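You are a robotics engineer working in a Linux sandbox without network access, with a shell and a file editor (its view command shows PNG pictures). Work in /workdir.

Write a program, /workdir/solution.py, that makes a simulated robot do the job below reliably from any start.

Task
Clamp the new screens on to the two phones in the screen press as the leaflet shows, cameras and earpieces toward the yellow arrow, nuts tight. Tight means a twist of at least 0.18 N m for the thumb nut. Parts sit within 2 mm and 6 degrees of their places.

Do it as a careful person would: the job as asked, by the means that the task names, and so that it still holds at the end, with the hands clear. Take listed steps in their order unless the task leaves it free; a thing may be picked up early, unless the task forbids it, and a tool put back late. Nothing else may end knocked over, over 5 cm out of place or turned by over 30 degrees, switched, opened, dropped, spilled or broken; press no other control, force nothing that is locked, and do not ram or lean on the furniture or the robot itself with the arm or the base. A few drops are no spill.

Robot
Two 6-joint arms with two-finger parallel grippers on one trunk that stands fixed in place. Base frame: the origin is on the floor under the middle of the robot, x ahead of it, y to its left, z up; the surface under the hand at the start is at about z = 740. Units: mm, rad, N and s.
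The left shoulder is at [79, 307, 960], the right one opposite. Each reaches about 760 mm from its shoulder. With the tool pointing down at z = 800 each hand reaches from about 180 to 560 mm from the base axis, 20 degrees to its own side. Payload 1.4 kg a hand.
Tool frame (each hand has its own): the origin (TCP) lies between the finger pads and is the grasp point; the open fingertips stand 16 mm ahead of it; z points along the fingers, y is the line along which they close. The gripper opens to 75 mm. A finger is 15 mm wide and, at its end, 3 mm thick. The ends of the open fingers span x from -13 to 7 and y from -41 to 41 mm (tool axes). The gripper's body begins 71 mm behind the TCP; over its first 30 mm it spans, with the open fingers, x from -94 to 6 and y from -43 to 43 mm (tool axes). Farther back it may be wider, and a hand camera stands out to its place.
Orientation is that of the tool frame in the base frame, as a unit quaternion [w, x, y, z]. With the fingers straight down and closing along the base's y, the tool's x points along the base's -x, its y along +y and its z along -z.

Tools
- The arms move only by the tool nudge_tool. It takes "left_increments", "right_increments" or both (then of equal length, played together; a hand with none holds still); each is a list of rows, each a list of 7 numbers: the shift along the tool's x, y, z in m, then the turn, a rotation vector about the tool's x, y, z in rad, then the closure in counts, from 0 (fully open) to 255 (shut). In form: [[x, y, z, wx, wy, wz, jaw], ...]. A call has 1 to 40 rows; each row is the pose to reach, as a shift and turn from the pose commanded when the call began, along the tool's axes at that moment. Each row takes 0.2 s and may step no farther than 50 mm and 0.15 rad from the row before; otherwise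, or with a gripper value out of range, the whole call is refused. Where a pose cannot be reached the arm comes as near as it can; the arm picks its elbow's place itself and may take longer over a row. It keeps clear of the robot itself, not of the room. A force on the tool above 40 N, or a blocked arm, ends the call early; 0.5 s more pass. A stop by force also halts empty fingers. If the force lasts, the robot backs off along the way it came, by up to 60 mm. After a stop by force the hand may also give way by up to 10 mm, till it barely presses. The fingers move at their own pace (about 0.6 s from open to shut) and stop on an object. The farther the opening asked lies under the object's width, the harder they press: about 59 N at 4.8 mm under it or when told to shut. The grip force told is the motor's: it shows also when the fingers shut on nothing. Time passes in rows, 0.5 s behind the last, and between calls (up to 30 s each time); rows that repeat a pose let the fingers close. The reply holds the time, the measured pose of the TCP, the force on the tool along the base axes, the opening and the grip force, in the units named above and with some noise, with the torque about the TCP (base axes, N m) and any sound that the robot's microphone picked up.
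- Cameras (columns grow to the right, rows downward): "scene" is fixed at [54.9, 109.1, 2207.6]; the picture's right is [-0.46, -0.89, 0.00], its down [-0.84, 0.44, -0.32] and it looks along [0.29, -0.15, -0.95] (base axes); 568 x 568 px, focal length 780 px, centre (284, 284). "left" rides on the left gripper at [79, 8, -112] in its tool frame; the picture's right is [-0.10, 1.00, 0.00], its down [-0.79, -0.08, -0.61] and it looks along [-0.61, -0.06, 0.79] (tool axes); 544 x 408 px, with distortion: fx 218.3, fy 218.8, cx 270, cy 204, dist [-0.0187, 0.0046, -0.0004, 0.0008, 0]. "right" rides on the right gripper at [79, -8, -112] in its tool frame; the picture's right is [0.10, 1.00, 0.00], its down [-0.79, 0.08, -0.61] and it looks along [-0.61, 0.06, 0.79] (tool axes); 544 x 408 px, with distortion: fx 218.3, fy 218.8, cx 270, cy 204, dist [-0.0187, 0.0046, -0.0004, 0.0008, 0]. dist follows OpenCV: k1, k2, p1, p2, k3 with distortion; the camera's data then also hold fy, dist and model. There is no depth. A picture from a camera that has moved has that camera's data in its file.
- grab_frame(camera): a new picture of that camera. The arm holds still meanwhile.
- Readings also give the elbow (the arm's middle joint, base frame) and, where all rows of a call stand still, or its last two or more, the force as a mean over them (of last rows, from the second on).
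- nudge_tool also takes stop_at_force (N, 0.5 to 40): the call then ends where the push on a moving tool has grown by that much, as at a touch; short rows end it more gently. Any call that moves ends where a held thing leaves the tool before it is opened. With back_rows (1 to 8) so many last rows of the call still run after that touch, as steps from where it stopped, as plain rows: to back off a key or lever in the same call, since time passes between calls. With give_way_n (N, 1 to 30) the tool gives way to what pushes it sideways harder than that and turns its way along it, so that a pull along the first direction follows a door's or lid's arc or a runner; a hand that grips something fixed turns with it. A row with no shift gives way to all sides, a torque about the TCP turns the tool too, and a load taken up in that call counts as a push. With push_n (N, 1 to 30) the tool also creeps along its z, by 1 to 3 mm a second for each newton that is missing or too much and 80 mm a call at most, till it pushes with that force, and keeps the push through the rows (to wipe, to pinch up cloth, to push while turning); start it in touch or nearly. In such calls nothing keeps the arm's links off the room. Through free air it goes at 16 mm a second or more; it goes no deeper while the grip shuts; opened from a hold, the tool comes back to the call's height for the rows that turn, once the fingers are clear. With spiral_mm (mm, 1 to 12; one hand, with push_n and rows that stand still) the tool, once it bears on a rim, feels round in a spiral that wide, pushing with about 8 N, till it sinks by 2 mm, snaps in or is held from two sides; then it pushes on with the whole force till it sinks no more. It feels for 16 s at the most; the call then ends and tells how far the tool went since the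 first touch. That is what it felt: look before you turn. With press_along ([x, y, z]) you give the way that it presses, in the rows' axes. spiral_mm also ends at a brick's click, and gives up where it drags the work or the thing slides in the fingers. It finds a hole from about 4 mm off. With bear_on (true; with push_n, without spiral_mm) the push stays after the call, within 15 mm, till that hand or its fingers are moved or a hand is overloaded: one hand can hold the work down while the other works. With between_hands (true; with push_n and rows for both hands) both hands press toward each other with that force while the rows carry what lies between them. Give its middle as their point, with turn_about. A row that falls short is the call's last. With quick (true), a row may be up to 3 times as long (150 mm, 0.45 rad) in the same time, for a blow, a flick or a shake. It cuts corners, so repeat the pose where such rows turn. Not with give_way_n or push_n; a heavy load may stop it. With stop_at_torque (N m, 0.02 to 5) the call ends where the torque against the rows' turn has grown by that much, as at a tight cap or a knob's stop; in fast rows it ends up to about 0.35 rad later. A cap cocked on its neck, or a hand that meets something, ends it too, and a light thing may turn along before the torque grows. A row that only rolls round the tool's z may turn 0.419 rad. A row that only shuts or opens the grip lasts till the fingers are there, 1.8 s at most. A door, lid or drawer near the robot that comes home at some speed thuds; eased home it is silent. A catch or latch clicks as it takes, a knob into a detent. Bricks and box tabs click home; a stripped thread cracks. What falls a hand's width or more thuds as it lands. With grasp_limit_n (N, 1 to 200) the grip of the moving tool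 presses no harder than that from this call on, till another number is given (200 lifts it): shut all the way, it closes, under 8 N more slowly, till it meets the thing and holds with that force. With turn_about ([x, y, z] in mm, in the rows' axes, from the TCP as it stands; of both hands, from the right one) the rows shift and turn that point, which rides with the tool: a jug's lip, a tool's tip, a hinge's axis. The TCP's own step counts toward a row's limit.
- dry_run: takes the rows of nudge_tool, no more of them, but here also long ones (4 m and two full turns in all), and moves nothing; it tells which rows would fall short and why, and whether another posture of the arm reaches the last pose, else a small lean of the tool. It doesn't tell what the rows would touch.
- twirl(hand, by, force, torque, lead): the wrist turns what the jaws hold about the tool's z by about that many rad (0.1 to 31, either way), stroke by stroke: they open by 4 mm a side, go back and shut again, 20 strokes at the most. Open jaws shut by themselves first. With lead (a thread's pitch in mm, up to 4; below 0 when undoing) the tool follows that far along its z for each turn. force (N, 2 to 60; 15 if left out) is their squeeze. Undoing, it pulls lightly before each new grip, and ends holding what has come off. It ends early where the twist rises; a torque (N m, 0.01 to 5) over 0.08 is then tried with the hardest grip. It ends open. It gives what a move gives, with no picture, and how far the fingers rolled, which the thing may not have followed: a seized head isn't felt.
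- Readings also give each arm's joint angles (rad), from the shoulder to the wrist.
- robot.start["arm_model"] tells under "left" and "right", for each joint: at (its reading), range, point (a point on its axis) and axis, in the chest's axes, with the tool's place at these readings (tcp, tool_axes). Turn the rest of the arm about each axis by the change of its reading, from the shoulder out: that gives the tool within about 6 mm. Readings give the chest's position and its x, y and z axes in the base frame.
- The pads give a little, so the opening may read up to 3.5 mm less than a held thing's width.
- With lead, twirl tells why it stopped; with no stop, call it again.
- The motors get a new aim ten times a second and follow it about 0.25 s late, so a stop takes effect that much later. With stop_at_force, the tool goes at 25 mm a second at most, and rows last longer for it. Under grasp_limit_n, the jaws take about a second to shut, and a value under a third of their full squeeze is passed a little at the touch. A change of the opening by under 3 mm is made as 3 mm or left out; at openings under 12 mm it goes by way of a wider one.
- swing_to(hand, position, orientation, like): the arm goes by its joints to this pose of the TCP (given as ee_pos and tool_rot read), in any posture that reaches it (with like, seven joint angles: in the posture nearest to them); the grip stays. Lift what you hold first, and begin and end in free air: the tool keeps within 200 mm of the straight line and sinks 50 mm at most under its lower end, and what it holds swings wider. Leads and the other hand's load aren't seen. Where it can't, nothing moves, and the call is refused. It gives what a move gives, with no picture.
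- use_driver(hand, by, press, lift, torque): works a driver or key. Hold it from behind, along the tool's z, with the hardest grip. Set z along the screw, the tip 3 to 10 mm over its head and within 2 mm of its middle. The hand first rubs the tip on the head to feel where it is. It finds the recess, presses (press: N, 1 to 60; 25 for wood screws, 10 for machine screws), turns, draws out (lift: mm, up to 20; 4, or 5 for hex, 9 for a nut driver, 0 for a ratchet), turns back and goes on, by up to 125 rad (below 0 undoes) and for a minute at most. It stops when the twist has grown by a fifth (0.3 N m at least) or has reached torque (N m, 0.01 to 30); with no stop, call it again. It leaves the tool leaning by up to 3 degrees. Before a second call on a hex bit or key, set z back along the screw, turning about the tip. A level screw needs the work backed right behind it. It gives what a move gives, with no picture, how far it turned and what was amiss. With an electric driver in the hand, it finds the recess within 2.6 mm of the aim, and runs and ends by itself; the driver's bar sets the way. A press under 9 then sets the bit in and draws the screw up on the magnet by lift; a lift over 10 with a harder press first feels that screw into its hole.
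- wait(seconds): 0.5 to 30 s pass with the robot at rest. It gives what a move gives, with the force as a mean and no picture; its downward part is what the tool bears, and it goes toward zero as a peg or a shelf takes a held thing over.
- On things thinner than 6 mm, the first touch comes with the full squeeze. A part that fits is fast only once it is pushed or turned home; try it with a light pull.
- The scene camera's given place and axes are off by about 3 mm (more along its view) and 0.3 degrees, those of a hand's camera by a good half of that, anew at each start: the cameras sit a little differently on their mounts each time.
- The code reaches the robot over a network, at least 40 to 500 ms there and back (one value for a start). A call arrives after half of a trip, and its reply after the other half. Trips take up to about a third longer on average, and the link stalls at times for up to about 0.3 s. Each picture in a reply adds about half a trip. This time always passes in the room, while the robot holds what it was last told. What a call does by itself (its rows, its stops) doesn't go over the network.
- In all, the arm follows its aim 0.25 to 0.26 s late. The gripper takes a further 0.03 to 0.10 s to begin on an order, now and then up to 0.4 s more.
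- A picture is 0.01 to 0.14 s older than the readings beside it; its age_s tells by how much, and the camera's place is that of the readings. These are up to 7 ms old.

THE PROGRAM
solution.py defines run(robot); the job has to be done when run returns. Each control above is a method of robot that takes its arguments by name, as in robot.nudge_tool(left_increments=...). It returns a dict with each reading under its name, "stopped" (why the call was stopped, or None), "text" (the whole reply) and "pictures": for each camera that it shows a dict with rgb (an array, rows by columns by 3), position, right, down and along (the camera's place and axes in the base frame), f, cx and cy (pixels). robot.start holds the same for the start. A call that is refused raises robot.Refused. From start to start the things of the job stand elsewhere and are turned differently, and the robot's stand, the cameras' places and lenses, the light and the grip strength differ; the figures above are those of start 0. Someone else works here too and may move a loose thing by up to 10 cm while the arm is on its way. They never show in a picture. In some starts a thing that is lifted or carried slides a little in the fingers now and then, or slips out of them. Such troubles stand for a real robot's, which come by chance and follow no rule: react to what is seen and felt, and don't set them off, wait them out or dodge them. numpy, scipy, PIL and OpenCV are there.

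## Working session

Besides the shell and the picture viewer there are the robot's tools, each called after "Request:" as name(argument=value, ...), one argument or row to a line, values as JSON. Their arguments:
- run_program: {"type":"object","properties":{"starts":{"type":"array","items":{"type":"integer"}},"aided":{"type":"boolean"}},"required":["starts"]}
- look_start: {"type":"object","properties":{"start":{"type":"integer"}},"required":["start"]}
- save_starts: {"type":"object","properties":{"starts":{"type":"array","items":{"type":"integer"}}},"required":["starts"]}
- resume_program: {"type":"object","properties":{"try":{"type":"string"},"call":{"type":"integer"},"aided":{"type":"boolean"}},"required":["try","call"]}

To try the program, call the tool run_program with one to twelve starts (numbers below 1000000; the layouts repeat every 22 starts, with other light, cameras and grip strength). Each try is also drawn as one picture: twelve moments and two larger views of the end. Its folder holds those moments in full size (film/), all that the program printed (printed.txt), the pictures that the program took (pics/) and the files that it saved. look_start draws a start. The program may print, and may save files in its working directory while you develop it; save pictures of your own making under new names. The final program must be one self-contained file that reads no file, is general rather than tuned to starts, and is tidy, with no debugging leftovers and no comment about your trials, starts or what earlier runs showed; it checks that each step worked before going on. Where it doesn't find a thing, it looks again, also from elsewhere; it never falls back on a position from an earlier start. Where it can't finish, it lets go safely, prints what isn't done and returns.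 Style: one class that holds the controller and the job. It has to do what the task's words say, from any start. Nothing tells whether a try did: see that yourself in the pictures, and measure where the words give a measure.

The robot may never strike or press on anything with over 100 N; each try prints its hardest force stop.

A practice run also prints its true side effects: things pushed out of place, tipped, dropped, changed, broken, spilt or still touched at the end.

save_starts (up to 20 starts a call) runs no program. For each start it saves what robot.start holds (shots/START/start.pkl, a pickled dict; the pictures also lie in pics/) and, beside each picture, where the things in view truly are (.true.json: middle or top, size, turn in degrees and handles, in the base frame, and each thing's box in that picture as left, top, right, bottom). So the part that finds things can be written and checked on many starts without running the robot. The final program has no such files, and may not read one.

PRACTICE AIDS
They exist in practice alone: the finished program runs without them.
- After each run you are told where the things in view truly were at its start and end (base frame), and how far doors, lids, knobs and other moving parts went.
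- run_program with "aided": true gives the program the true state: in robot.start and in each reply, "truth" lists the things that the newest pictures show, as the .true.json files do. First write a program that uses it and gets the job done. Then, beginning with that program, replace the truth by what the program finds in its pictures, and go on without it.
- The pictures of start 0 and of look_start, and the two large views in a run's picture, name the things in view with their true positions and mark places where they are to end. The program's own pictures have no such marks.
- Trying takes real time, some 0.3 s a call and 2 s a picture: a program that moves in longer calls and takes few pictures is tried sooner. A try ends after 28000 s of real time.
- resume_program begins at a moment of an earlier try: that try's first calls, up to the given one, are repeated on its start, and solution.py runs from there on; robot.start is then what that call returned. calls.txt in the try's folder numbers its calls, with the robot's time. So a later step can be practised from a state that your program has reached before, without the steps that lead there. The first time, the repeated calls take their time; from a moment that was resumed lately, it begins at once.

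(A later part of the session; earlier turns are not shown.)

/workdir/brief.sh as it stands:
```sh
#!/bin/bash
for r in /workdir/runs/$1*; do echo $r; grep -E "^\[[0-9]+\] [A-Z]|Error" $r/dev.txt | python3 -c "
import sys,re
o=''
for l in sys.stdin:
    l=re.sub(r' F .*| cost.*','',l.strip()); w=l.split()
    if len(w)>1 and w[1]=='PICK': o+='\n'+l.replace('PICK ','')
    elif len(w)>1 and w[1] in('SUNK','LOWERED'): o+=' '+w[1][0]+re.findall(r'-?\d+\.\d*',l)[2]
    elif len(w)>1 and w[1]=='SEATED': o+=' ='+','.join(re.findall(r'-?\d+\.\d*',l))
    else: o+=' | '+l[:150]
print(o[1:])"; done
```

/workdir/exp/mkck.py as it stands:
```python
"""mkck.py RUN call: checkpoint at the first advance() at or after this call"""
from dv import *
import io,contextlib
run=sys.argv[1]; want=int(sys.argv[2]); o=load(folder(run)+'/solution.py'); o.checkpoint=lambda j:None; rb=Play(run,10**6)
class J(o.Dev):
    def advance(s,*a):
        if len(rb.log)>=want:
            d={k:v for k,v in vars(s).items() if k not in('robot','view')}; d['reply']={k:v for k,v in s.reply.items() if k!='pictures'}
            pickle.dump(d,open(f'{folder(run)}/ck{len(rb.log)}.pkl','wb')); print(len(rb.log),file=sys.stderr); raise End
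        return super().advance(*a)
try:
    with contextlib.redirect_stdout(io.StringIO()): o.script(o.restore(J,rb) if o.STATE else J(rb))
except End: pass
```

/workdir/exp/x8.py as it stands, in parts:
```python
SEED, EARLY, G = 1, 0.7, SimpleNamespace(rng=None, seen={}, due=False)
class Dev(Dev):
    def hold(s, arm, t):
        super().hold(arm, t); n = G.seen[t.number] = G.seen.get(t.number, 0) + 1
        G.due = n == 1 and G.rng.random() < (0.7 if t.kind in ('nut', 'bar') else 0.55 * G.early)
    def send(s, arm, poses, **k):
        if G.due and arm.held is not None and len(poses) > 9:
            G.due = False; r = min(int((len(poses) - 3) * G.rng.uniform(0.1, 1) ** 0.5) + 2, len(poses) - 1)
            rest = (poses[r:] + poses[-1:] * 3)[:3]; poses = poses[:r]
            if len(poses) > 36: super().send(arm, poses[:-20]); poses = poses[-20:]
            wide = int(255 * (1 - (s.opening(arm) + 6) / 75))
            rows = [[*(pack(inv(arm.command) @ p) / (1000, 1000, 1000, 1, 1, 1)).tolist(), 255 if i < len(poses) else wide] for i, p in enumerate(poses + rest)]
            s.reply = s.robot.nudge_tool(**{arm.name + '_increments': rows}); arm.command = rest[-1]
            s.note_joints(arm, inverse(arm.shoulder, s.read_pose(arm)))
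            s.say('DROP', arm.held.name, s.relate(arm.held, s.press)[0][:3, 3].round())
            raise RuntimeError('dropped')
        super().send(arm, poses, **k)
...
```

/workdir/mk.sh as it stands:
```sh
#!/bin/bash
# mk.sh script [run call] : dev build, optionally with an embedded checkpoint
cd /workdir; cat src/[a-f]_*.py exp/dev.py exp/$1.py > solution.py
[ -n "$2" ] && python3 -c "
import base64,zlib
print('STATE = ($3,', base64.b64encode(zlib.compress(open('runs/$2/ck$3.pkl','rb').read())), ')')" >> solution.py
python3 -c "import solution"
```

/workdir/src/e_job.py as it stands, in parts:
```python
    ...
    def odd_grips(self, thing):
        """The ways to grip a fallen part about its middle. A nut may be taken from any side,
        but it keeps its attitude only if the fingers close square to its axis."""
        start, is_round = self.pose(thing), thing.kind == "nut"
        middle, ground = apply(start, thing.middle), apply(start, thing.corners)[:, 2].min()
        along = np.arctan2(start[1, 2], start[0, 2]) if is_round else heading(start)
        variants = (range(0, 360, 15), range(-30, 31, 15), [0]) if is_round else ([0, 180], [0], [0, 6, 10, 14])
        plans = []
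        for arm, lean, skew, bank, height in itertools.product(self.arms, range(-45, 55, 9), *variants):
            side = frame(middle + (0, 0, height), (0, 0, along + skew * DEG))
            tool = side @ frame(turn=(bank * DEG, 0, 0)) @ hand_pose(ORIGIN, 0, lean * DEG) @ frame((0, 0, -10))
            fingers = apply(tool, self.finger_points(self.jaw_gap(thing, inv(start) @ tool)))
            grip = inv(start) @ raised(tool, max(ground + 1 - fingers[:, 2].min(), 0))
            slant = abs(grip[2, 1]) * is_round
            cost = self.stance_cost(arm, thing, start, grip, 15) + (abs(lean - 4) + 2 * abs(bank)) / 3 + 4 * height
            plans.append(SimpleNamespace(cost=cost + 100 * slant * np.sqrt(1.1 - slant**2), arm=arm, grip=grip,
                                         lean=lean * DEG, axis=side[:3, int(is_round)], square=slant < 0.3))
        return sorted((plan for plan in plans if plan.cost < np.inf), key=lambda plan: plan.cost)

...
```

```bash
cd /workdir && sed -i 's/\[0, 6, 10, 14\])/[0, 6, 10, 14, 17])/' src/e_job.py && ./mk.sh x5 && (python3 exp/mkck.py 037_start11 237 & python3 exp/mkck.py 037_start3 443; wait;  python3 exp/mkck.py 037_start13 466 & python3 exp/mkck.py 037_start0 298; wait) ; ls runs/037_start11/ck23* runs/037_start3/ck44* runs/037_start13/ck46* runs/037_start0/ck29*;  ./mk.sh x9 037_start11 238
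```

```text
runs/037_start0/ck299.pkl
runs/037_start11/ck238.pkl
runs/037_start13/ck467.pkl
runs/037_start3/ck444.pkl238
444
467
299
```

Request:
resume_program(
  try="037_start11",
  call=238,
)

```text
start 11: the program ran to its end; ended at 1025 s after 227 calls; force stops 0; side effects: none; picture: runs/038_start11/film.png
truly, at the start (base frame, mm): screen press middle [421.0, -76.0, 771.0], turned -92.0 degrees; blue phone mould middle [460.0, 66.0, 750.0], turned -95.0 degrees; screenless blue phone middle [325.0, 194.0, 754.0], turned -90.0 degrees; black phone screen middle [477.0, 193.0, 752.0], turned -90.0 degrees; pressure pad middle [270.0, 80.0, 743.0], turned -100.0 degrees; pressure bar middle [226.0, -77.0, 745.0], turned -6.0 degrees; red phone mould middle [489.0, -231.0, 750.0], turned -90.0 degrees; screenless red phone middle [290.0, -339.0, 754.0], turned -96.0 degrees; white phone screen middle [441.0, -355.0, 752.0], turned -96.0 degrees; pressure pad middle [305.0, -232.0, 743.0], turned -98.0 degrees; pressure bar middle [278.0, -72.0, 745.0], turned -2.0 degrees; thumb nut middle [607.0, 146.0, 748.0], turned -71.0 degrees; thumb nut middle [583.0, -322.0, 748.0], turned 83.0 degrees; thumb nut middle [597.0, 6.0, 748.0], turned 161.0 degrees; thumb nut middle [606.0, -104.0, 748.0], turned 166.0 degrees; green cable box middle [314.0, 377.0, 752.0], turned -94.0 degrees
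truly, at the end (base frame, mm): screen press middle [421.0, -76.0, 771.0], turned -92.0 degrees; blue phone mould middle [422.0, -31.0, 764.0], turned -92.0 degrees; screenless blue phone middle [422.0, -31.0, 765.0], turned -92.0 degrees; black phone screen middle [422.0, -31.0, 770.0], turned -91.0 degrees; pressure pad middle [422.0, -31.0, 775.0], turned -92.0 degrees; pressure bar middle [419.0, -122.0, 783.0], turned -92.0 degrees; red phone mould middle [420.0, -123.0, 764.0], turned -92.0 degrees; screenless red phone middle [420.0, -123.0, 765.0], turned -92.0 degrees; white phone screen middle [420.0, -123.0, 770.0], turned -92.0 degrees; pressure pad middle [419.0, -123.0, 775.0], turned -92.0 degrees; pressure bar middle [422.0, -30.0, 783.0], turned 88.0 degrees; thumb nut middle [342.0, -28.0, 802.0], turned -74.0 degrees; thumb nut middle [340.0, -120.0, 802.0], turned -26.0 degrees; thumb nut middle [502.0, -33.0, 802.0], turned -176.0 degrees; thumb nut middle [500.0, -125.0, 802.0], turned 141.0 degrees; green cable box middle [314.0, 377.0, 752.0], turned -94.0 degrees
Trying again: the bar is not where it was.
Trying again: the right arm fell short.
Both screens are clamped on, and all four nuts are tight.
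calls 227 real 543 cpu 41
```

```bash
cd /workdir && ./brief.sh 038 | head -5 | cut -c1-250; python3 - <<'E'
s=open('exp/x8.py').read()
s=s.replace("(0.7 if t.kind in ('nut', 'bar') else 0.55 * G.early)","{'nut': 0.5, 'bar': 0.15}.get(t.kind, 0.45)")
s=s.replace("r = min(int((len(poses) - 3) * G.rng.uniform(0.1, 1) ** 0.5) + 2, len(poses) - 1)","r = int(G.rng.integers(5, min(len(poses), 26)))")
open('exp/x8.py','w').write(s)
E
./mk.sh x8
```

```text
/workdir/runs/038_start11
[4] bar right lean 9 | [10] DOWN [ 486. -227.   13.]
[20] bar right lean 0 S-2. L10.9 L1.9 =-0.7,-0.1,0.2,-0.1,0.1,0.
[54] bar right lean 5 | [56] TROUBLE the bar is not where it was | [59] DRAG bar [ 198.2 -172.2  738.5] [50.  0.]
[71] bar right lean 5 | [72] TROUBLE the right arm fell short
```

Request:
run_program(
  starts=[0,1,2,4,5,8,10,14,16,17,20,21],
  aided=true,
)

```text
start 0: the program ran to its end; ended at 1036 s after 473 calls; force stops 0; side effects: none; picture: runs/039_start0/film.png
truly, at the start (base frame, mm): screen press middle [492.0, -148.0, 771.0], turned -97.0 degrees; blue phone mould middle [515.0, 20.0, 751.0], turned -92.0 degrees; screenless blue phone middle [349.0, 159.0, 754.0], turned -87.0 degrees; black phone screen middle [501.0, 168.0, 752.0], turned -87.0 degrees; pressure pad middle [340.0, 21.0, 744.0], turned -85.0 degrees; pressure bar middle [278.0, -133.0, 745.0], turned 0.0 degrees; red phone mould middle [524.0, -315.0, 751.0], turned -98.0 degrees; screenless red phone middle [429.0, -431.0, 754.0], turned -102.0 degrees; white phone screen middle [578.0, -463.0, 752.0], turned -102.0 degrees; pressure pad middle [341.0, -296.0, 744.0], turned -81.0 degrees; pressure bar middle [333.0, -136.0, 745.0], turned -3.0 degrees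; thumb nut middle [665.0, 45.0, 748.0], turned -115.0 degrees; thumb nut middle [646.0, -8.0, 748.0], turned -46.0 degrees; thumb nut middle [664.0, -205.0, 748.0], turned 51.0 degrees; thumb nut middle [657.0, -312.0, 748.0], turned 178.0 degrees; return box right front ear middle [368.0, 414.0, 742.0], turned to 0.0 degrees (shut 90.0, open 0.0)
truly, at the end (base frame, mm): screen press middle [492.0, -148.0, 771.0], turned -97.0 degrees; blue phone mould middle [496.0, -103.0, 765.0], turned -97.0 degrees; screenless blue phone middle [497.0, -103.0, 765.0], turned -97.0 degrees; black phone screen middle [497.0, -103.0, 770.0], turned -97.0 degrees; pressure pad middle [496.0, -103.0, 775.0], turned -97.0 degrees; pressure bar middle [486.0, -194.0, 783.0], turned -97.0 degrees; red phone mould middle [486.0, -194.0, 765.0], turned -97.0 degrees; screenless red phone middle [486.0, -193.0, 765.0], turned -97.0 degrees; white phone screen middle [486.0, -194.0, 770.0], turned -97.0 degrees; pressure pad middle [486.0, -193.0, 775.0], turned -97.0 degrees; pressure bar middle [497.0, -103.0, 783.0], turned -97.0 degrees; thumb nut middle [418.0, -93.0, 802.0], turned -109.0 degrees; thumb nut middle [576.0, -112.0, 802.0], turned -39.0 degrees; thumb nut middle [566.0, -203.0, 802.0], turned 20.0 degrees; thumb nut middle [407.0, -185.0, 802.0], turned 173.0 degrees; return box right front ear middle [368.0, 414.0, 742.0], turned to 0.0 degrees (shut 90.0, open 0.0)
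truly, parts that move: return box right front ear turns from 90 (shut) to 0 (open) degrees: 0 at the start, 0 to 0 on the way, 0 at the end; return box inner wall turns from 90 (shut) to 0 (open) degrees: 0 at the start, 0 to 0 on the way, 0 at the end
Both screens are clamped on, and all four nuts are tight.
calls 473 real 1440 cpu 179

start 1: the program ran to its end; ended at 1075 s after 607 calls; force stops 0; side effects: none; picture: runs/039_start1/film.png
truly, at the start (base frame, mm): screen press middle [402.0, -222.0, 773.0], turned -108.0 degrees; blue phone mould middle [486.0, -87.0, 753.0], turned -103.0 degrees; screenless blue phone middle [365.0, 64.0, 756.0], turned -109.0 degrees; black phone screen middle [509.0, 14.0, 754.0], turned -109.0 degrees; pressure pad middle [320.0, -35.0, 746.0], turned 78.0 degrees; pressure bar middle [199.0, -189.0, 747.0], turned -14.0 degrees; red phone mould middle [381.0, -387.0, 753.0], turned -105.0 degrees; screenless red phone middle [183.0, -513.0, 756.0], turned -93.0 degrees; white phone screen middle [335.0, -520.0, 754.0], turned -93.0 degrees; pressure pad middle [212.0, -352.0, 746.0], turned 71.0 degrees; pressure bar middle [263.0, -197.0, 747.0], turned -15.0 degrees; thumb nut middle [563.0, -258.0, 750.0], turned -25.0 degrees; thumb nut middle [601.0, -141.0, 750.0], turned 163.0 degrees; thumb nut middle [615.0, -438.0, 750.0], turned 153.0 degrees; thumb nut middle [521.0, -473.0, 750.0], turned -90.0 degrees; brown parts mat middle [437.0, 39.0, 748.0], turned -109.0 degrees
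truly, at the end (base frame, mm): screen press middle [402.0, -222.0, 773.0], turned -108.0 degrees; blue phone mould middle [417.0, -179.0, 767.0], turned -108.0 degrees; screenless blue phone middle [417.0, -179.0, 767.0], turned -108.0 degrees; black phone screen middle [509.0, 14.0, 754.0], turned -109.0 degrees; pressure pad middle [320.0, -35.0, 746.0], turned 78.0 degrees; pressure bar middle [199.0, -189.0, 747.0], turned -14.0 degrees; red phone mould middle [388.0, -266.0, 767.0], turned -108.0 degrees; screenless red phone middle [388.0, -266.0, 767.0], turned -108.0 degrees; white phone screen middle [349.0, -479.0, 747.0], turned -93.0 degrees; pressure pad middle [212.0, -352.0, 746.0], turned 71.0 degrees; pressure bar middle [263.0, -197.0, 747.0], turned -15.0 degrees; thumb nut middle [563.0, -258.0, 750.0], turned -25.0 degrees; thumb nut middle [601.0, -141.0, 750.0], turned 163.0 degrees; thumb nut middle [615.0, -438.0, 750.0], turned 153.0 degrees; thumb nut middle [521.0, -473.0, 750.0], turned -90.0 degrees; beige parts mat middle [260.0, -518.0, 748.0], turned -93.0 degrees
truly, parts that move: return box inner wall turns from 90 (shut) to 0 (open) degrees: 0 at the start, 0 to 0 on the way, 0 at the end
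Giving up: the right hand did not settle.
calls 607 real 1284 cpu 66

start 2: the program ran to its end; ended at 1211 s after 604 calls; force stops 0; side effects: none; picture: runs/039_start2/film.png
truly, at the start (base frame, mm): screen press middle [411.0, -141.0, 766.0], turned -94.0 degrees; blue phone mould middle [449.0, 20.0, 745.0], turned -94.0 degrees; screenless blue phone middle [284.0, 141.0, 749.0], turned -84.0 degrees; black phone screen middle [435.0, 158.0, 747.0], turned -84.0 degrees; pressure pad middle [274.0, 29.0, 738.0], turned -93.0 degrees; pressure bar middle [206.0, -111.0, 740.0], turned -7.0 degrees; red phone mould middle [436.0, -286.0, 745.0], turned -91.0 degrees; screenless red phone middle [300.0, -415.0, 749.0], turned -96.0 degrees; white phone screen middle [452.0, -431.0, 747.0], turned -96.0 degrees; pressure pad middle [263.0, -320.0, 738.0], turned -93.0 degrees; pressure bar middle [266.0, -136.0, 740.0], turned -3.0 degrees; thumb nut middle [558.0, -65.0, 743.0], turned -65.0 degrees; thumb nut middle [564.0, -147.0, 743.0], turned -59.0 degrees; thumb nut middle [645.0, 123.0, 743.0], turned 75.0 degrees; thumb nut middle [549.0, -222.0, 743.0], turned -84.0 degrees; brown parts mat middle [359.0, 149.0, 740.0], turned -84.0 degrees
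truly, at the end (base frame, mm): screen press middle [411.0, -141.0, 766.0], turned -94.0 degrees; blue phone mould middle [414.0, -96.0, 759.0], turned -94.0 degrees; screenless blue phone middle [414.0, -96.0, 760.0], turned -94.0 degrees; black phone screen middle [435.0, 158.0, 747.0], turned -84.0 degrees; pressure pad middle [274.0, 29.0, 738.0], turned -93.0 degrees; pressure bar middle [206.0, -111.0, 740.0], turned -7.0 degrees; red phone mould middle [407.0, -187.0, 759.0], turned -94.0 degrees; screenless red phone middle [407.0, -187.0, 760.0], turned -94.0 degrees; white phone screen middle [446.0, -392.0, 740.0], turned -97.0 degrees; pressure pad middle [263.0, -320.0, 738.0], turned -93.0 degrees; pressure bar middle [266.0, -136.0, 740.0], turned -3.0 degrees; thumb nut middle [558.0, -65.0, 743.0], turned -65.0 degrees; thumb nut middle [564.0, -147.0, 743.0], turned -59.0 degrees; thumb nut middle [645.0, 123.0, 743.0], turned 75.0 degrees; thumb nut middle [549.0, -222.0, 743.0], turned -84.0 degrees; return box right front ear middle [298.0, 424.0, 736.0], turned to 0.0 degrees (shut 90.0, open 0.0)
truly, parts that move: return box right front ear turns from 90 (shut) to 0 (open) degrees: 0 at the start, 0 to 0 on the way, 0 at the end
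Giving up: the right hand did not settle.
calls 604 real 1364 cpu 53

start 4: the program ran to its end; ended at 972 s after 474 calls; force stops 0; side effects: none; picture: runs/039_start4/film.png
truly, at the start (base frame, mm): screen press middle [469.0, -188.0, 764.0], turned -101.0 degrees; blue phone mould middle [526.0, -34.0, 744.0], turned -93.0 degrees; screenless blue phone middle [388.0, 105.0, 747.0], turned -100.0 degrees; black phone screen middle [538.0, 80.0, 745.0], turned -100.0 degrees; pressure pad middle [337.0, 4.0, 737.0], turned -105.0 degrees; pressure bar middle [270.0, -147.0, 738.0], turned -7.0 degrees; red phone mould middle [501.0, -352.0, 744.0], turned -103.0 degrees; screenless red phone middle [271.0, -449.0, 747.0], turned -99.0 degrees; white phone screen middle [421.0, -472.0, 745.0], turned -99.0 degrees; pressure pad middle [328.0, -321.0, 737.0], turned -110.0 degrees; pressure bar middle [333.0, -147.0, 738.0], turned -9.0 degrees; thumb nut middle [637.0, -148.0, 741.0], turned -87.0 degrees; thumb nut middle [664.0, -58.0, 741.0], turned -23.0 degrees; thumb nut middle [617.0, -199.0, 741.0], turned -71.0 degrees; thumb nut middle [604.0, -468.0, 741.0], turned -17.0 degrees; return box right front ear middle [436.0, 378.0, 735.0], turned to 0.0 degrees (shut 90.0, open 0.0)
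truly, at the end (base frame, mm): screen press middle [469.0, -188.0, 764.0], turned -101.0 degrees; blue phone mould middle [477.0, -143.0, 758.0], turned -101.0 degrees; screenless blue phone middle [477.0, -143.0, 758.0], turned -101.0 degrees; black phone screen middle [478.0, -143.0, 763.0], turned -101.0 degrees; pressure pad middle [478.0, -142.0, 768.0], turned -101.0 degrees; pressure bar middle [460.0, -234.0, 776.0], turned -101.0 degrees; red phone mould middle [460.0, -233.0, 758.0], turned -101.0 degrees; screenless red phone middle [460.0, -233.0, 758.0], turned -101.0 degrees; white phone screen middle [460.0, -233.0, 763.0], turned -101.0 degrees; pressure pad middle [460.0, -233.0, 768.0], turned -101.0 degrees; pressure bar middle [478.0, -143.0, 776.0], turned -101.0 degrees; thumb nut middle [556.0, -158.0, 795.0], turned -93.0 degrees; thumb nut middle [399.0, -128.0, 795.0], turned -32.0 degrees; thumb nut middle [539.0, -248.0, 795.0], turned -92.0 degrees; thumb nut middle [382.0, -218.0, 795.0], turned -17.0 degrees; beige parts mat middle [346.0, -460.0, 739.0], turned -99.0 degrees
truly, parts that move: return box right front ear turns from 90 (shut) to 0 (open) degrees: 0 at the start, 0 to 0 on the way, 0 at the end; return box inner wall turns from 90 (shut) to 0 (open) degrees: 0 at the start, 0 to 0 on the way, 0 at the end
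Both screens are clamped on, and all four nuts are tight.
calls 474 real 1199 cpu 99

start 5: the program ran to its end; ended at 2497 s after 1005 calls; force stops 0; side effects: none; picture: runs/039_start5/film.png
truly, at the start (base frame, mm): screen press middle [494.0, -185.0, 781.0], turned -102.0 degrees; blue phone mould middle [552.0, -34.0, 760.0], turned -97.0 degrees; screenless blue phone middle [423.0, 151.0, 764.0], turned -108.0 degrees; black phone screen middle [567.0, 104.0, 762.0], turned -108.0 degrees; pressure pad middle [378.0, 1.0, 753.0], turned -96.0 degrees; pressure bar middle [283.0, -152.0, 754.0], turned -19.0 degrees; red phone mould middle [478.0, -358.0, 760.0], turned -108.0 degrees; screenless red phone middle [281.0, -423.0, 764.0], turned -103.0 degrees; white phone screen middle [429.0, -456.0, 762.0], turned -103.0 degrees; pressure pad middle [306.0, -318.0, 753.0], turned -109.0 degrees; pressure bar middle [349.0, -157.0, 754.0], turned -14.0 degrees; thumb nut middle [683.0, -110.0, 757.0], turned -114.0 degrees; thumb nut middle [643.0, -191.0, 757.0], turned -109.0 degrees; thumb nut middle [645.0, -476.0, 757.0], turned 106.0 degrees; thumb nut middle [620.0, -370.0, 757.0], turned 126.0 degrees; beige parts mat middle [355.0, -440.0, 755.0], turned -103.0 degrees
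truly, at the end (base frame, mm): screen press middle [493.0, -185.0, 781.0], turned -102.0 degrees; blue phone mould middle [552.0, -34.0, 760.0], turned -97.0 degrees; screenless blue phone middle [423.0, 151.0, 764.0], turned -108.0 degrees; black phone screen middle [567.0, 104.0, 762.0], turned -108.0 degrees; pressure pad middle [378.0, 1.0, 753.0], turned -96.0 degrees; pressure bar middle [283.0, -152.0, 754.0], turned -19.0 degrees; red phone mould middle [460.0, -291.0, 769.0], turned 79.0 degrees; screenless red phone middle [281.0, -423.0, 764.0], turned -103.0 degrees; white phone screen middle [429.0, -456.0, 762.0], turned -103.0 degrees; pressure pad middle [306.0, -318.0, 753.0], turned -109.0 degrees; pressure bar middle [349.0, -157.0, 754.0], turned -14.0 degrees; thumb nut middle [683.0, -110.0, 757.0], turned -114.0 degrees; thumb nut middle [643.0, -191.0, 757.0], turned -109.0 degrees; thumb nut middle [645.0, -476.0, 757.0], turned 106.0 degrees; thumb nut middle [620.0, -370.0, 757.0], turned 126.0 degrees; beige parts mat middle [355.0, -440.0, 755.0], turned -103.0 degrees
truly, parts that move: return box right front ear turns from 90 (shut) to 0 (open) degrees: 0 at the start, 0 to 0 on the way, 0 at the end
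Giving up: the red mould has shifted in the fingers.
calls 1005 real 3692 cpu 510

start 8: the program ran to its end; ended at 1275 s after 536 calls; force stops 0; side effects: none; picture: runs/039_start8/film.png
truly, at the start (base frame, mm): screen press middle [485.0, -144.0, 776.0], turned -105.0 degrees; blue phone mould middle [553.0, 13.0, 755.0], turned -104.0 degrees; screenless blue phone middle [459.0, 165.0, 759.0], turned -106.0 degrees; black phone screen middle [605.0, 122.0, 757.0], turned -106.0 degrees; pressure pad middle [382.0, 58.0, 748.0], turned -101.0 degrees; pressure bar middle [293.0, -101.0, 750.0], turned -10.0 degrees; red phone mould middle [487.0, -297.0, 755.0], turned -104.0 degrees; screenless red phone middle [304.0, -424.0, 759.0], turned -102.0 degrees; white phone screen middle [453.0, -456.0, 757.0], turned -102.0 degrees; pressure pad middle [312.0, -292.0, 748.0], turned -102.0 degrees; pressure bar middle [347.0, -101.0, 750.0], turned -14.0 degrees; thumb nut middle [681.0, -38.0, 753.0], turned 97.0 degrees; thumb nut middle [649.0, -168.0, 753.0], turned -122.0 degrees; thumb nut middle [614.0, -404.0, 753.0], turned 4.0 degrees; thumb nut middle [613.0, -244.0, 753.0], turned -168.0 degrees; green cable box middle [476.0, 331.0, 757.0], turned -107.0 degrees
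truly, at the end (base frame, mm): screen press middle [485.0, -144.0, 776.0], turned -105.0 degrees; blue phone mould middle [497.0, -100.0, 769.0], turned -105.0 degrees; screenless blue phone middle [497.0, -100.0, 770.0], turned -106.0 degrees; black phone screen middle [498.0, -100.0, 774.0], turned -105.0 degrees; pressure pad middle [497.0, -100.0, 779.0], turned -105.0 degrees; pressure bar middle [473.0, -189.0, 788.0], turned -106.0 degrees; red phone mould middle [472.0, -189.0, 769.0], turned -105.0 degrees; screenless red phone middle [472.0, -189.0, 770.0], turned -105.0 degrees; white phone screen middle [472.0, -188.0, 774.0], turned -106.0 degrees; pressure pad middle [472.0, -188.0, 779.0], turned -105.0 degrees; pressure bar middle [497.0, -100.0, 788.0], turned -105.0 degrees; thumb nut middle [421.0, -78.0, 806.0], turned 80.0 degrees; thumb nut middle [575.0, -121.0, 806.0], turned -138.0 degrees; thumb nut middle [396.0, -167.0, 806.0], turned 13.0 degrees; thumb nut middle [550.0, -210.0, 806.0], turned 161.0 degrees; beige parts mat middle [378.0, -440.0, 750.0], turned -102.0 degrees
truly, parts that move: return box right front ear turns from 90 (shut) to 0 (open) degrees: 0 at the start, 0 to 0 on the way, 0 at the end
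Both screens are clamped on, and all four nuts are tight.
calls 536 real 1478 cpu 103

start 10: the program ran to its end; ended at 1153 s after 556 calls; force stops 0; side effects: none; picture: runs/039_start10/film.png
truly, at the start (base frame, mm): screen press middle [490.0, -179.0, 764.0], turned -99.0 degrees; blue phone mould middle [549.0, -40.0, 743.0], turned -101.0 degrees; screenless blue phone middle [405.0, 99.0, 747.0], turned -102.0 degrees; black phone screen middle [554.0, 66.0, 745.0], turned -102.0 degrees; pressure pad middle [341.0, -4.0, 736.0], turned -99.0 degrees; pressure bar middle [274.0, -137.0, 738.0], turned -12.0 degrees; red phone mould middle [497.0, -348.0, 743.0], turned -100.0 degrees; screenless red phone middle [351.0, -430.0, 747.0], turned -111.0 degrees; white phone screen middle [492.0, -485.0, 745.0], turned -111.0 degrees; pressure pad middle [312.0, -306.0, 736.0], turned -94.0 degrees; pressure bar middle [338.0, -146.0, 738.0], turned -6.0 degrees; thumb nut middle [707.0, 100.0, 741.0], turned -164.0 degrees; thumb nut middle [670.0, 40.0, 741.0], turned 86.0 degrees; thumb nut middle [642.0, -164.0, 741.0], turned -99.0 degrees; thumb nut middle [628.0, -242.0, 741.0], turned -113.0 degrees; return box right front ear middle [446.0, 379.0, 734.0], turned to 0.0 degrees (shut 90.0, open 0.0)
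truly, at the end (base frame, mm): screen press middle [490.0, -179.0, 764.0], turned -99.0 degrees; blue phone mould middle [496.0, -134.0, 757.0], turned -99.0 degrees; screenless blue phone middle [496.0, -134.0, 758.0], turned -99.0 degrees; black phone screen middle [497.0, -134.0, 763.0], turned -99.0 degrees; pressure pad middle [496.0, -134.0, 768.0], turned -99.0 degrees; pressure bar middle [482.0, -225.0, 776.0], turned -99.0 degrees; red phone mould middle [482.0, -224.0, 757.0], turned -99.0 degrees; screenless red phone middle [482.0, -224.0, 758.0], turned -99.0 degrees; white phone screen middle [482.0, -224.0, 763.0], turned -99.0 degrees; pressure pad middle [482.0, -224.0, 767.0], turned -99.0 degrees; pressure bar middle [496.0, -133.0, 776.0], turned -99.0 degrees; thumb nut middle [418.0, -121.0, 795.0], turned 77.0 degrees; thumb nut middle [403.0, -212.0, 795.0], turned 17.0 degrees; thumb nut middle [576.0, -146.0, 795.0], turned -134.0 degrees; thumb nut middle [561.0, -237.0, 795.0], turned -144.0 degrees; beige parts mat middle [422.0, -457.0, 739.0], turned -111.0 degrees
truly, parts that move: return box right front ear turns from 90 (shut) to 0 (open) degrees: 0 at the start, 0 to 0 on the way, 0 at the end
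Both screens are clamped on, and all four nuts are tight.
calls 556 real 1451 cpu 148

start 14: the program ran to its end; ended at 1072 s after 478 calls; force stops 0; side effects: none; picture: runs/039_start14/film.png
truly, at the start (base frame, mm): screen press middle [484.0, -128.0, 770.0], turned -101.0 degrees; blue phone mould middle [574.0, 43.0, 749.0], turned -111.0 degrees; screenless blue phone middle [486.0, 191.0, 753.0], turned -98.0 degrees; black phone screen middle [637.0, 169.0, 751.0], turned -98.0 degrees; pressure pad middle [365.0, 85.0, 742.0], turned -72.0 degrees; pressure bar middle [297.0, -122.0, 743.0], turned 173.0 degrees; red phone mould middle [527.0, -290.0, 749.0], turned -92.0 degrees; screenless red phone middle [311.0, -401.0, 753.0], turned -94.0 degrees; white phone screen middle [463.0, -411.0, 751.0], turned -94.0 degrees; pressure pad middle [301.0, -293.0, 742.0], turned -92.0 degrees; pressure bar middle [347.0, -106.0, 743.0], turned -5.0 degrees; thumb nut middle [674.0, -56.0, 746.0], turned -102.0 degrees; thumb nut middle [650.0, -113.0, 746.0], turned -116.0 degrees; thumb nut middle [629.0, -189.0, 746.0], turned -117.0 degrees; thumb nut middle [587.0, -438.0, 746.0], turned -16.0 degrees; return box right front ear middle [411.0, 428.0, 740.0], turned to 0.0 degrees (shut 90.0, open 0.0)
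truly, at the end (base frame, mm): screen press middle [484.0, -128.0, 770.0], turned -101.0 degrees; blue phone mould middle [492.0, -83.0, 763.0], turned -101.0 degrees; screenless blue phone middle [492.0, -83.0, 764.0], turned -101.0 degrees; black phone screen middle [492.0, -84.0, 768.0], turned -101.0 degrees; pressure pad middle [492.0, -83.0, 773.0], turned -101.0 degrees; pressure bar middle [475.0, -174.0, 781.0], turned 79.0 degrees; red phone mould middle [475.0, -173.0, 763.0], turned -101.0 degrees; screenless red phone middle [475.0, -173.0, 764.0], turned -101.0 degrees; white phone screen middle [475.0, -173.0, 768.0], turned -101.0 degrees; pressure pad middle [475.0, -173.0, 773.0], turned -101.0 degrees; pressure bar middle [492.0, -83.0, 781.0], turned -101.0 degrees; thumb nut middle [414.0, -68.0, 800.0], turned -115.0 degrees; thumb nut middle [571.0, -98.0, 800.0], turned -12.0 degrees; thumb nut middle [554.0, -188.0, 800.0], turned -148.0 degrees; thumb nut middle [397.0, -158.0, 800.0], turned -16.0 degrees; beige parts mat middle [388.0, -405.0, 744.0], turned -94.0 degrees
truly, parts that move: return box right front ear turns from 90 (shut) to 0 (open) degrees: 0 at the start, 0 to 0 on the way, 0 at the end
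Both screens are clamped on, and all four nuts are tight.
calls 478 real 1326 cpu 99

start 16: the program ran to its end; ended at 1062 s after 542 calls; force stops 0; side effects: none; picture: runs/039_start16/film.png
truly, at the start (base frame, mm): screen press middle [421.0, 45.0, 769.0], turned -85.0 degrees; blue phone mould middle [440.0, 220.0, 748.0], turned -82.0 degrees; screenless blue phone middle [307.0, 327.0, 752.0], turned -90.0 degrees; black phone screen middle [459.0, 327.0, 750.0], turned -90.0 degrees; pressure pad middle [266.0, 196.0, 741.0], turned -100.0 degrees; pressure bar middle [224.0, 14.0, 742.0], turned -4.0 degrees; red phone mould middle [520.0, -332.0, 748.0], turned -94.0 degrees; screenless red phone middle [323.0, -233.0, 752.0], turned -86.0 degrees; white phone screen middle [475.0, -222.0, 750.0], turned -86.0 degrees; pressure pad middle [298.0, -139.0, 741.0], turned -88.0 degrees; pressure bar middle [282.0, 34.0, 742.0], turned 4.0 degrees; thumb nut middle [566.0, 129.0, 745.0], turned -45.0 degrees; thumb nut middle [462.0, -139.0, 745.0], turned -165.0 degrees; thumb nut middle [601.0, -22.0, 745.0], turned -90.0 degrees; thumb nut middle [593.0, -78.0, 745.0], turned -159.0 degrees; beige parts mat middle [399.0, -228.0, 743.0], turned -86.0 degrees
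truly, at the end (base frame, mm): screen press middle [421.0, 45.0, 769.0], turned -85.0 degrees; blue phone mould middle [416.0, 91.0, 762.0], turned -85.0 degrees; screenless blue phone middle [416.0, 91.0, 763.0], turned -85.0 degrees; black phone screen middle [417.0, 91.0, 767.0], turned -84.0 degrees; pressure pad middle [417.0, 91.0, 772.0], turned -85.0 degrees; pressure bar middle [425.0, -1.0, 780.0], turned -84.0 degrees; red phone mould middle [424.0, -1.0, 762.0], turned -85.0 degrees; screenless red phone middle [425.0, -1.0, 763.0], turned -85.0 degrees; white phone screen middle [425.0, -1.0, 767.0], turned -85.0 degrees; pressure pad middle [425.0, -1.0, 772.0], turned -85.0 degrees; pressure bar middle [417.0, 91.0, 780.0], turned 95.0 degrees; thumb nut middle [496.0, 98.0, 799.0], turned -14.0 degrees; thumb nut middle [345.0, -8.0, 799.0], turned -50.0 degrees; thumb nut middle [505.0, 7.0, 799.0], turned -114.0 degrees; thumb nut middle [337.0, 83.0, 799.0], turned 143.0 degrees; yellow charger box middle [401.0, 494.0, 751.0], turned -83.0 degrees
Both screens are clamped on, and all four nuts are tight.
calls 542 real 1420 cpu 126

start 17: the program ran to its end; ended at 956 s after 367 calls; force stops 0; side effects: none; picture: runs/039_start17/film.png
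truly, at the start (base frame, mm): screen press middle [508.0, -99.0, 768.0], turned -96.0 degrees; blue phone mould middle [537.0, 44.0, 748.0], turned -95.0 degrees; screenless blue phone middle [411.0, 183.0, 751.0], turned -92.0 degrees; black phone screen middle [563.0, 179.0, 749.0], turned -92.0 degrees; pressure pad middle [355.0, 76.0, 741.0], turned 87.0 degrees; pressure bar middle [308.0, -87.0, 742.0], turned -9.0 degrees; red phone mould middle [541.0, -266.0, 748.0], turned -102.0 degrees; screenless red phone middle [402.0, -380.0, 751.0], turned -100.0 degrees; white phone screen middle [552.0, -405.0, 749.0], turned -100.0 degrees; pressure pad middle [355.0, -266.0, 741.0], turned -90.0 degrees; pressure bar middle [360.0, -88.0, 742.0], turned -6.0 degrees; thumb nut middle [637.0, -196.0, 745.0], turned 104.0 degrees; thumb nut middle [684.0, 7.0, 745.0], turned -67.0 degrees; thumb nut middle [674.0, 92.0, 745.0], turned 157.0 degrees; thumb nut middle [663.0, -309.0, 745.0], turned 87.0 degrees; brown parts mat middle [487.0, 181.0, 743.0], turned -92.0 degrees
truly, at the end (base frame, mm): screen press middle [508.0, -99.0, 768.0], turned -96.0 degrees; blue phone mould middle [539.0, 44.0, 748.0], turned 85.0 degrees; screenless blue phone middle [411.0, 183.0, 751.0], turned -92.0 degrees; black phone screen middle [563.0, 179.0, 749.0], turned -92.0 degrees; pressure pad middle [355.0, 76.0, 741.0], turned 87.0 degrees; pressure bar middle [308.0, -87.0, 742.0], turned -9.0 degrees; red phone mould middle [504.0, -145.0, 762.0], turned -96.0 degrees; screenless red phone middle [402.0, -380.0, 751.0], turned -100.0 degrees; white phone screen middle [552.0, -405.0, 749.0], turned -100.0 degrees; pressure pad middle [355.0, -266.0, 741.0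], turned -90.0 degrees; pressure bar middle [360.0, -88.0, 742.0], turned -6.0 degrees; thumb nut middle [637.0, -196.0, 745.0], turned 104.0 degrees; thumb nut middle [684.0, 7.0, 745.0], turned -67.0 degrees; thumb nut middle [674.0, 92.0, 745.0], turned 157.0 degrees; thumb nut middle [663.0, -309.0, 745.0], turned 87.0 degrees; beige parts mat middle [477.0, -393.0, 743.0], turned -100.0 degrees
truly, parts that move: return box right front ear turns from 90 (shut) to 0 (open) degrees: 0 at the start, 0 to 0 on the way, 0 at the end
Giving up: the blue mould has fallen where neither hand can get at it.
calls 367 real 1301 cpu 219

start 20: the program ran to its end; ended at 996 s after 463 calls; force stops 0; side effects: none; picture: runs/039_start20/film.png
truly, at the start (base frame, mm): screen press middle [451.0, -39.0, 774.0], turned -80.0 degrees; blue phone mould middle [470.0, 140.0, 753.0], turned -87.0 degrees; screenless blue phone middle [273.0, 226.0, 757.0], turned -81.0 degrees; black phone screen middle [423.0, 250.0, 755.0], turned -81.0 degrees; pressure pad middle [285.0, 79.0, 746.0], turned 93.0 degrees; pressure bar middle [251.0, -89.0, 748.0], turned 16.0 degrees; red phone mould middle [538.0, -170.0, 753.0], turned -79.0 degrees; screenless red phone middle [388.0, -385.0, 757.0], turned -66.0 degrees; white phone screen middle [527.0, -323.0, 755.0], turned -66.0 degrees; pressure pad middle [332.0, -224.0, 746.0], turned -77.0 degrees; pressure bar middle [311.0, -64.0, 748.0], turned 10.0 degrees; thumb nut middle [599.0, 130.0, 751.0], turned -78.0 degrees; thumb nut middle [577.0, 14.0, 751.0], turned -179.0 degrees; thumb nut middle [595.0, -47.0, 751.0], turned -79.0 degrees; thumb nut middle [636.0, -87.0, 751.0], turned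 12.0 degrees; brown parts mat middle [348.0, 238.0, 748.0], turned -81.0 degrees
truly, at the end (base frame, mm): screen press middle [451.0, -39.0, 774.0], turned -80.0 degrees; blue phone mould middle [443.0, 6.0, 767.0], turned -80.0 degrees; screenless blue phone middle [443.0, 6.0, 768.0], turned -80.0 degrees; black phone screen middle [443.0, 6.0, 772.0], turned -80.0 degrees; pressure pad middle [443.0, 6.0, 777.0], turned 100.0 degrees; pressure bar middle [459.0, -84.0, 786.0], turned -81.0 degrees; red phone mould middle [459.0, -85.0, 767.0], turned -80.0 degrees; screenless red phone middle [459.0, -85.0, 768.0], turned -80.0 degrees; white phone screen middle [459.0, -85.0, 772.0], turned -80.0 degrees; pressure pad middle [459.0, -85.0, 777.0], turned -80.0 degrees; pressure bar middle [443.0, 6.0, 786.0], turned 100.0 degrees; thumb nut middle [365.0, -7.0, 805.0], turned -58.0 degrees; thumb nut middle [522.0, 20.0, 805.0], turned 60.0 degrees; thumb nut middle [538.0, -71.0, 805.0], turned -128.0 degrees; thumb nut middle [381.0, -98.0, 805.0], turned -3.0 degrees; green cable box middle [256.0, 384.0, 755.0], turned -83.0 degrees
Both screens are clamped on, and all four nuts are tight.
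calls 463 real 1303 cpu 76

start 21: the program ran to its end; ended at 1583 s after 401 calls; force stops 0; side effects: none; picture: runs/039_start21/film.png
truly, at the start (base frame, mm): screen press middle [500.0, -105.0, 770.0], turned -96.0 degrees; blue phone mould middle [549.0, 57.0, 749.0], turned -96.0 degrees; screenless blue phone middle [452.0, 217.0, 753.0], turned -101.0 degrees; black phone screen middle [601.0, 188.0, 751.0], turned -101.0 degrees; pressure pad middle [363.0, 91.0, 742.0], turned -117.0 degrees; pressure bar middle [296.0, -91.0, 743.0], turned -3.0 degrees; red phone mould middle [503.0, -277.0, 749.0], turned -99.0 degrees; screenless red phone middle [421.0, -395.0, 753.0], turned -92.0 degrees; white phone screen middle [573.0, -400.0, 751.0], turned -92.0 degrees; pressure pad middle [316.0, -250.0, 742.0], turned -102.0 degrees; pressure bar middle [350.0, -95.0, 743.0], turned -9.0 degrees; thumb nut middle [665.0, -40.0, 746.0], turned -81.0 degrees; thumb nut middle [650.0, -130.0, 746.0], turned -76.0 degrees; thumb nut middle [678.0, 46.0, 746.0], turned -114.0 degrees; thumb nut middle [659.0, -258.0, 746.0], turned 163.0 degrees; green cable box middle [431.0, 356.0, 750.0], turned -99.0 degrees
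truly, at the end (base frame, mm): screen press middle [500.0, -105.0, 770.0], turned -96.0 degrees; blue phone mould middle [505.0, -26.0, 785.0], turned -92.0 degrees; screenless blue phone middle [452.0, 217.0, 753.0], turned -101.0 degrees; black phone screen middle [601.0, 188.0, 751.0], turned -101.0 degrees; pressure pad middle [363.0, 91.0, 742.0], turned -117.0 degrees; pressure bar middle [296.0, -91.0, 743.0], turned -3.0 degrees; red phone mould middle [495.0, -151.0, 763.0], turned -97.0 degrees; screenless red phone middle [421.0, -395.0, 753.0], turned -92.0 degrees; white phone screen middle [573.0, -400.0, 751.0], turned -92.0 degrees; pressure pad middle [316.0, -250.0, 742.0], turned -102.0 degrees; pressure bar middle [350.0, -95.0, 743.0], turned -9.0 degrees; thumb nut middle [665.0, -40.0, 746.0], turned -81.0 degrees; thumb nut middle [650.0, -130.0, 746.0], turned -76.0 degrees; thumb nut middle [678.0, 46.0, 746.0], turned -114.0 degrees; thumb nut middle [659.0, -258.0, 746.0], turned 163.0 degrees; return box right front ear middle [423.0, 456.0, 740.0], turned to 0.0 degrees (shut 90.0, open 0.0)
truly, parts that move: return box right front ear turns from 90 (shut) to 0 (open) degrees: 0 at the start, 0 to 0 on the way, 0 at the end; return box right side turns from 90 (shut) to 0 (open) degrees: 0 at the start, 0 to 0 on the way, 0 at the end
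Giving up: the blue mould is not where it was.
calls 401 real 1720 cpu 558
```

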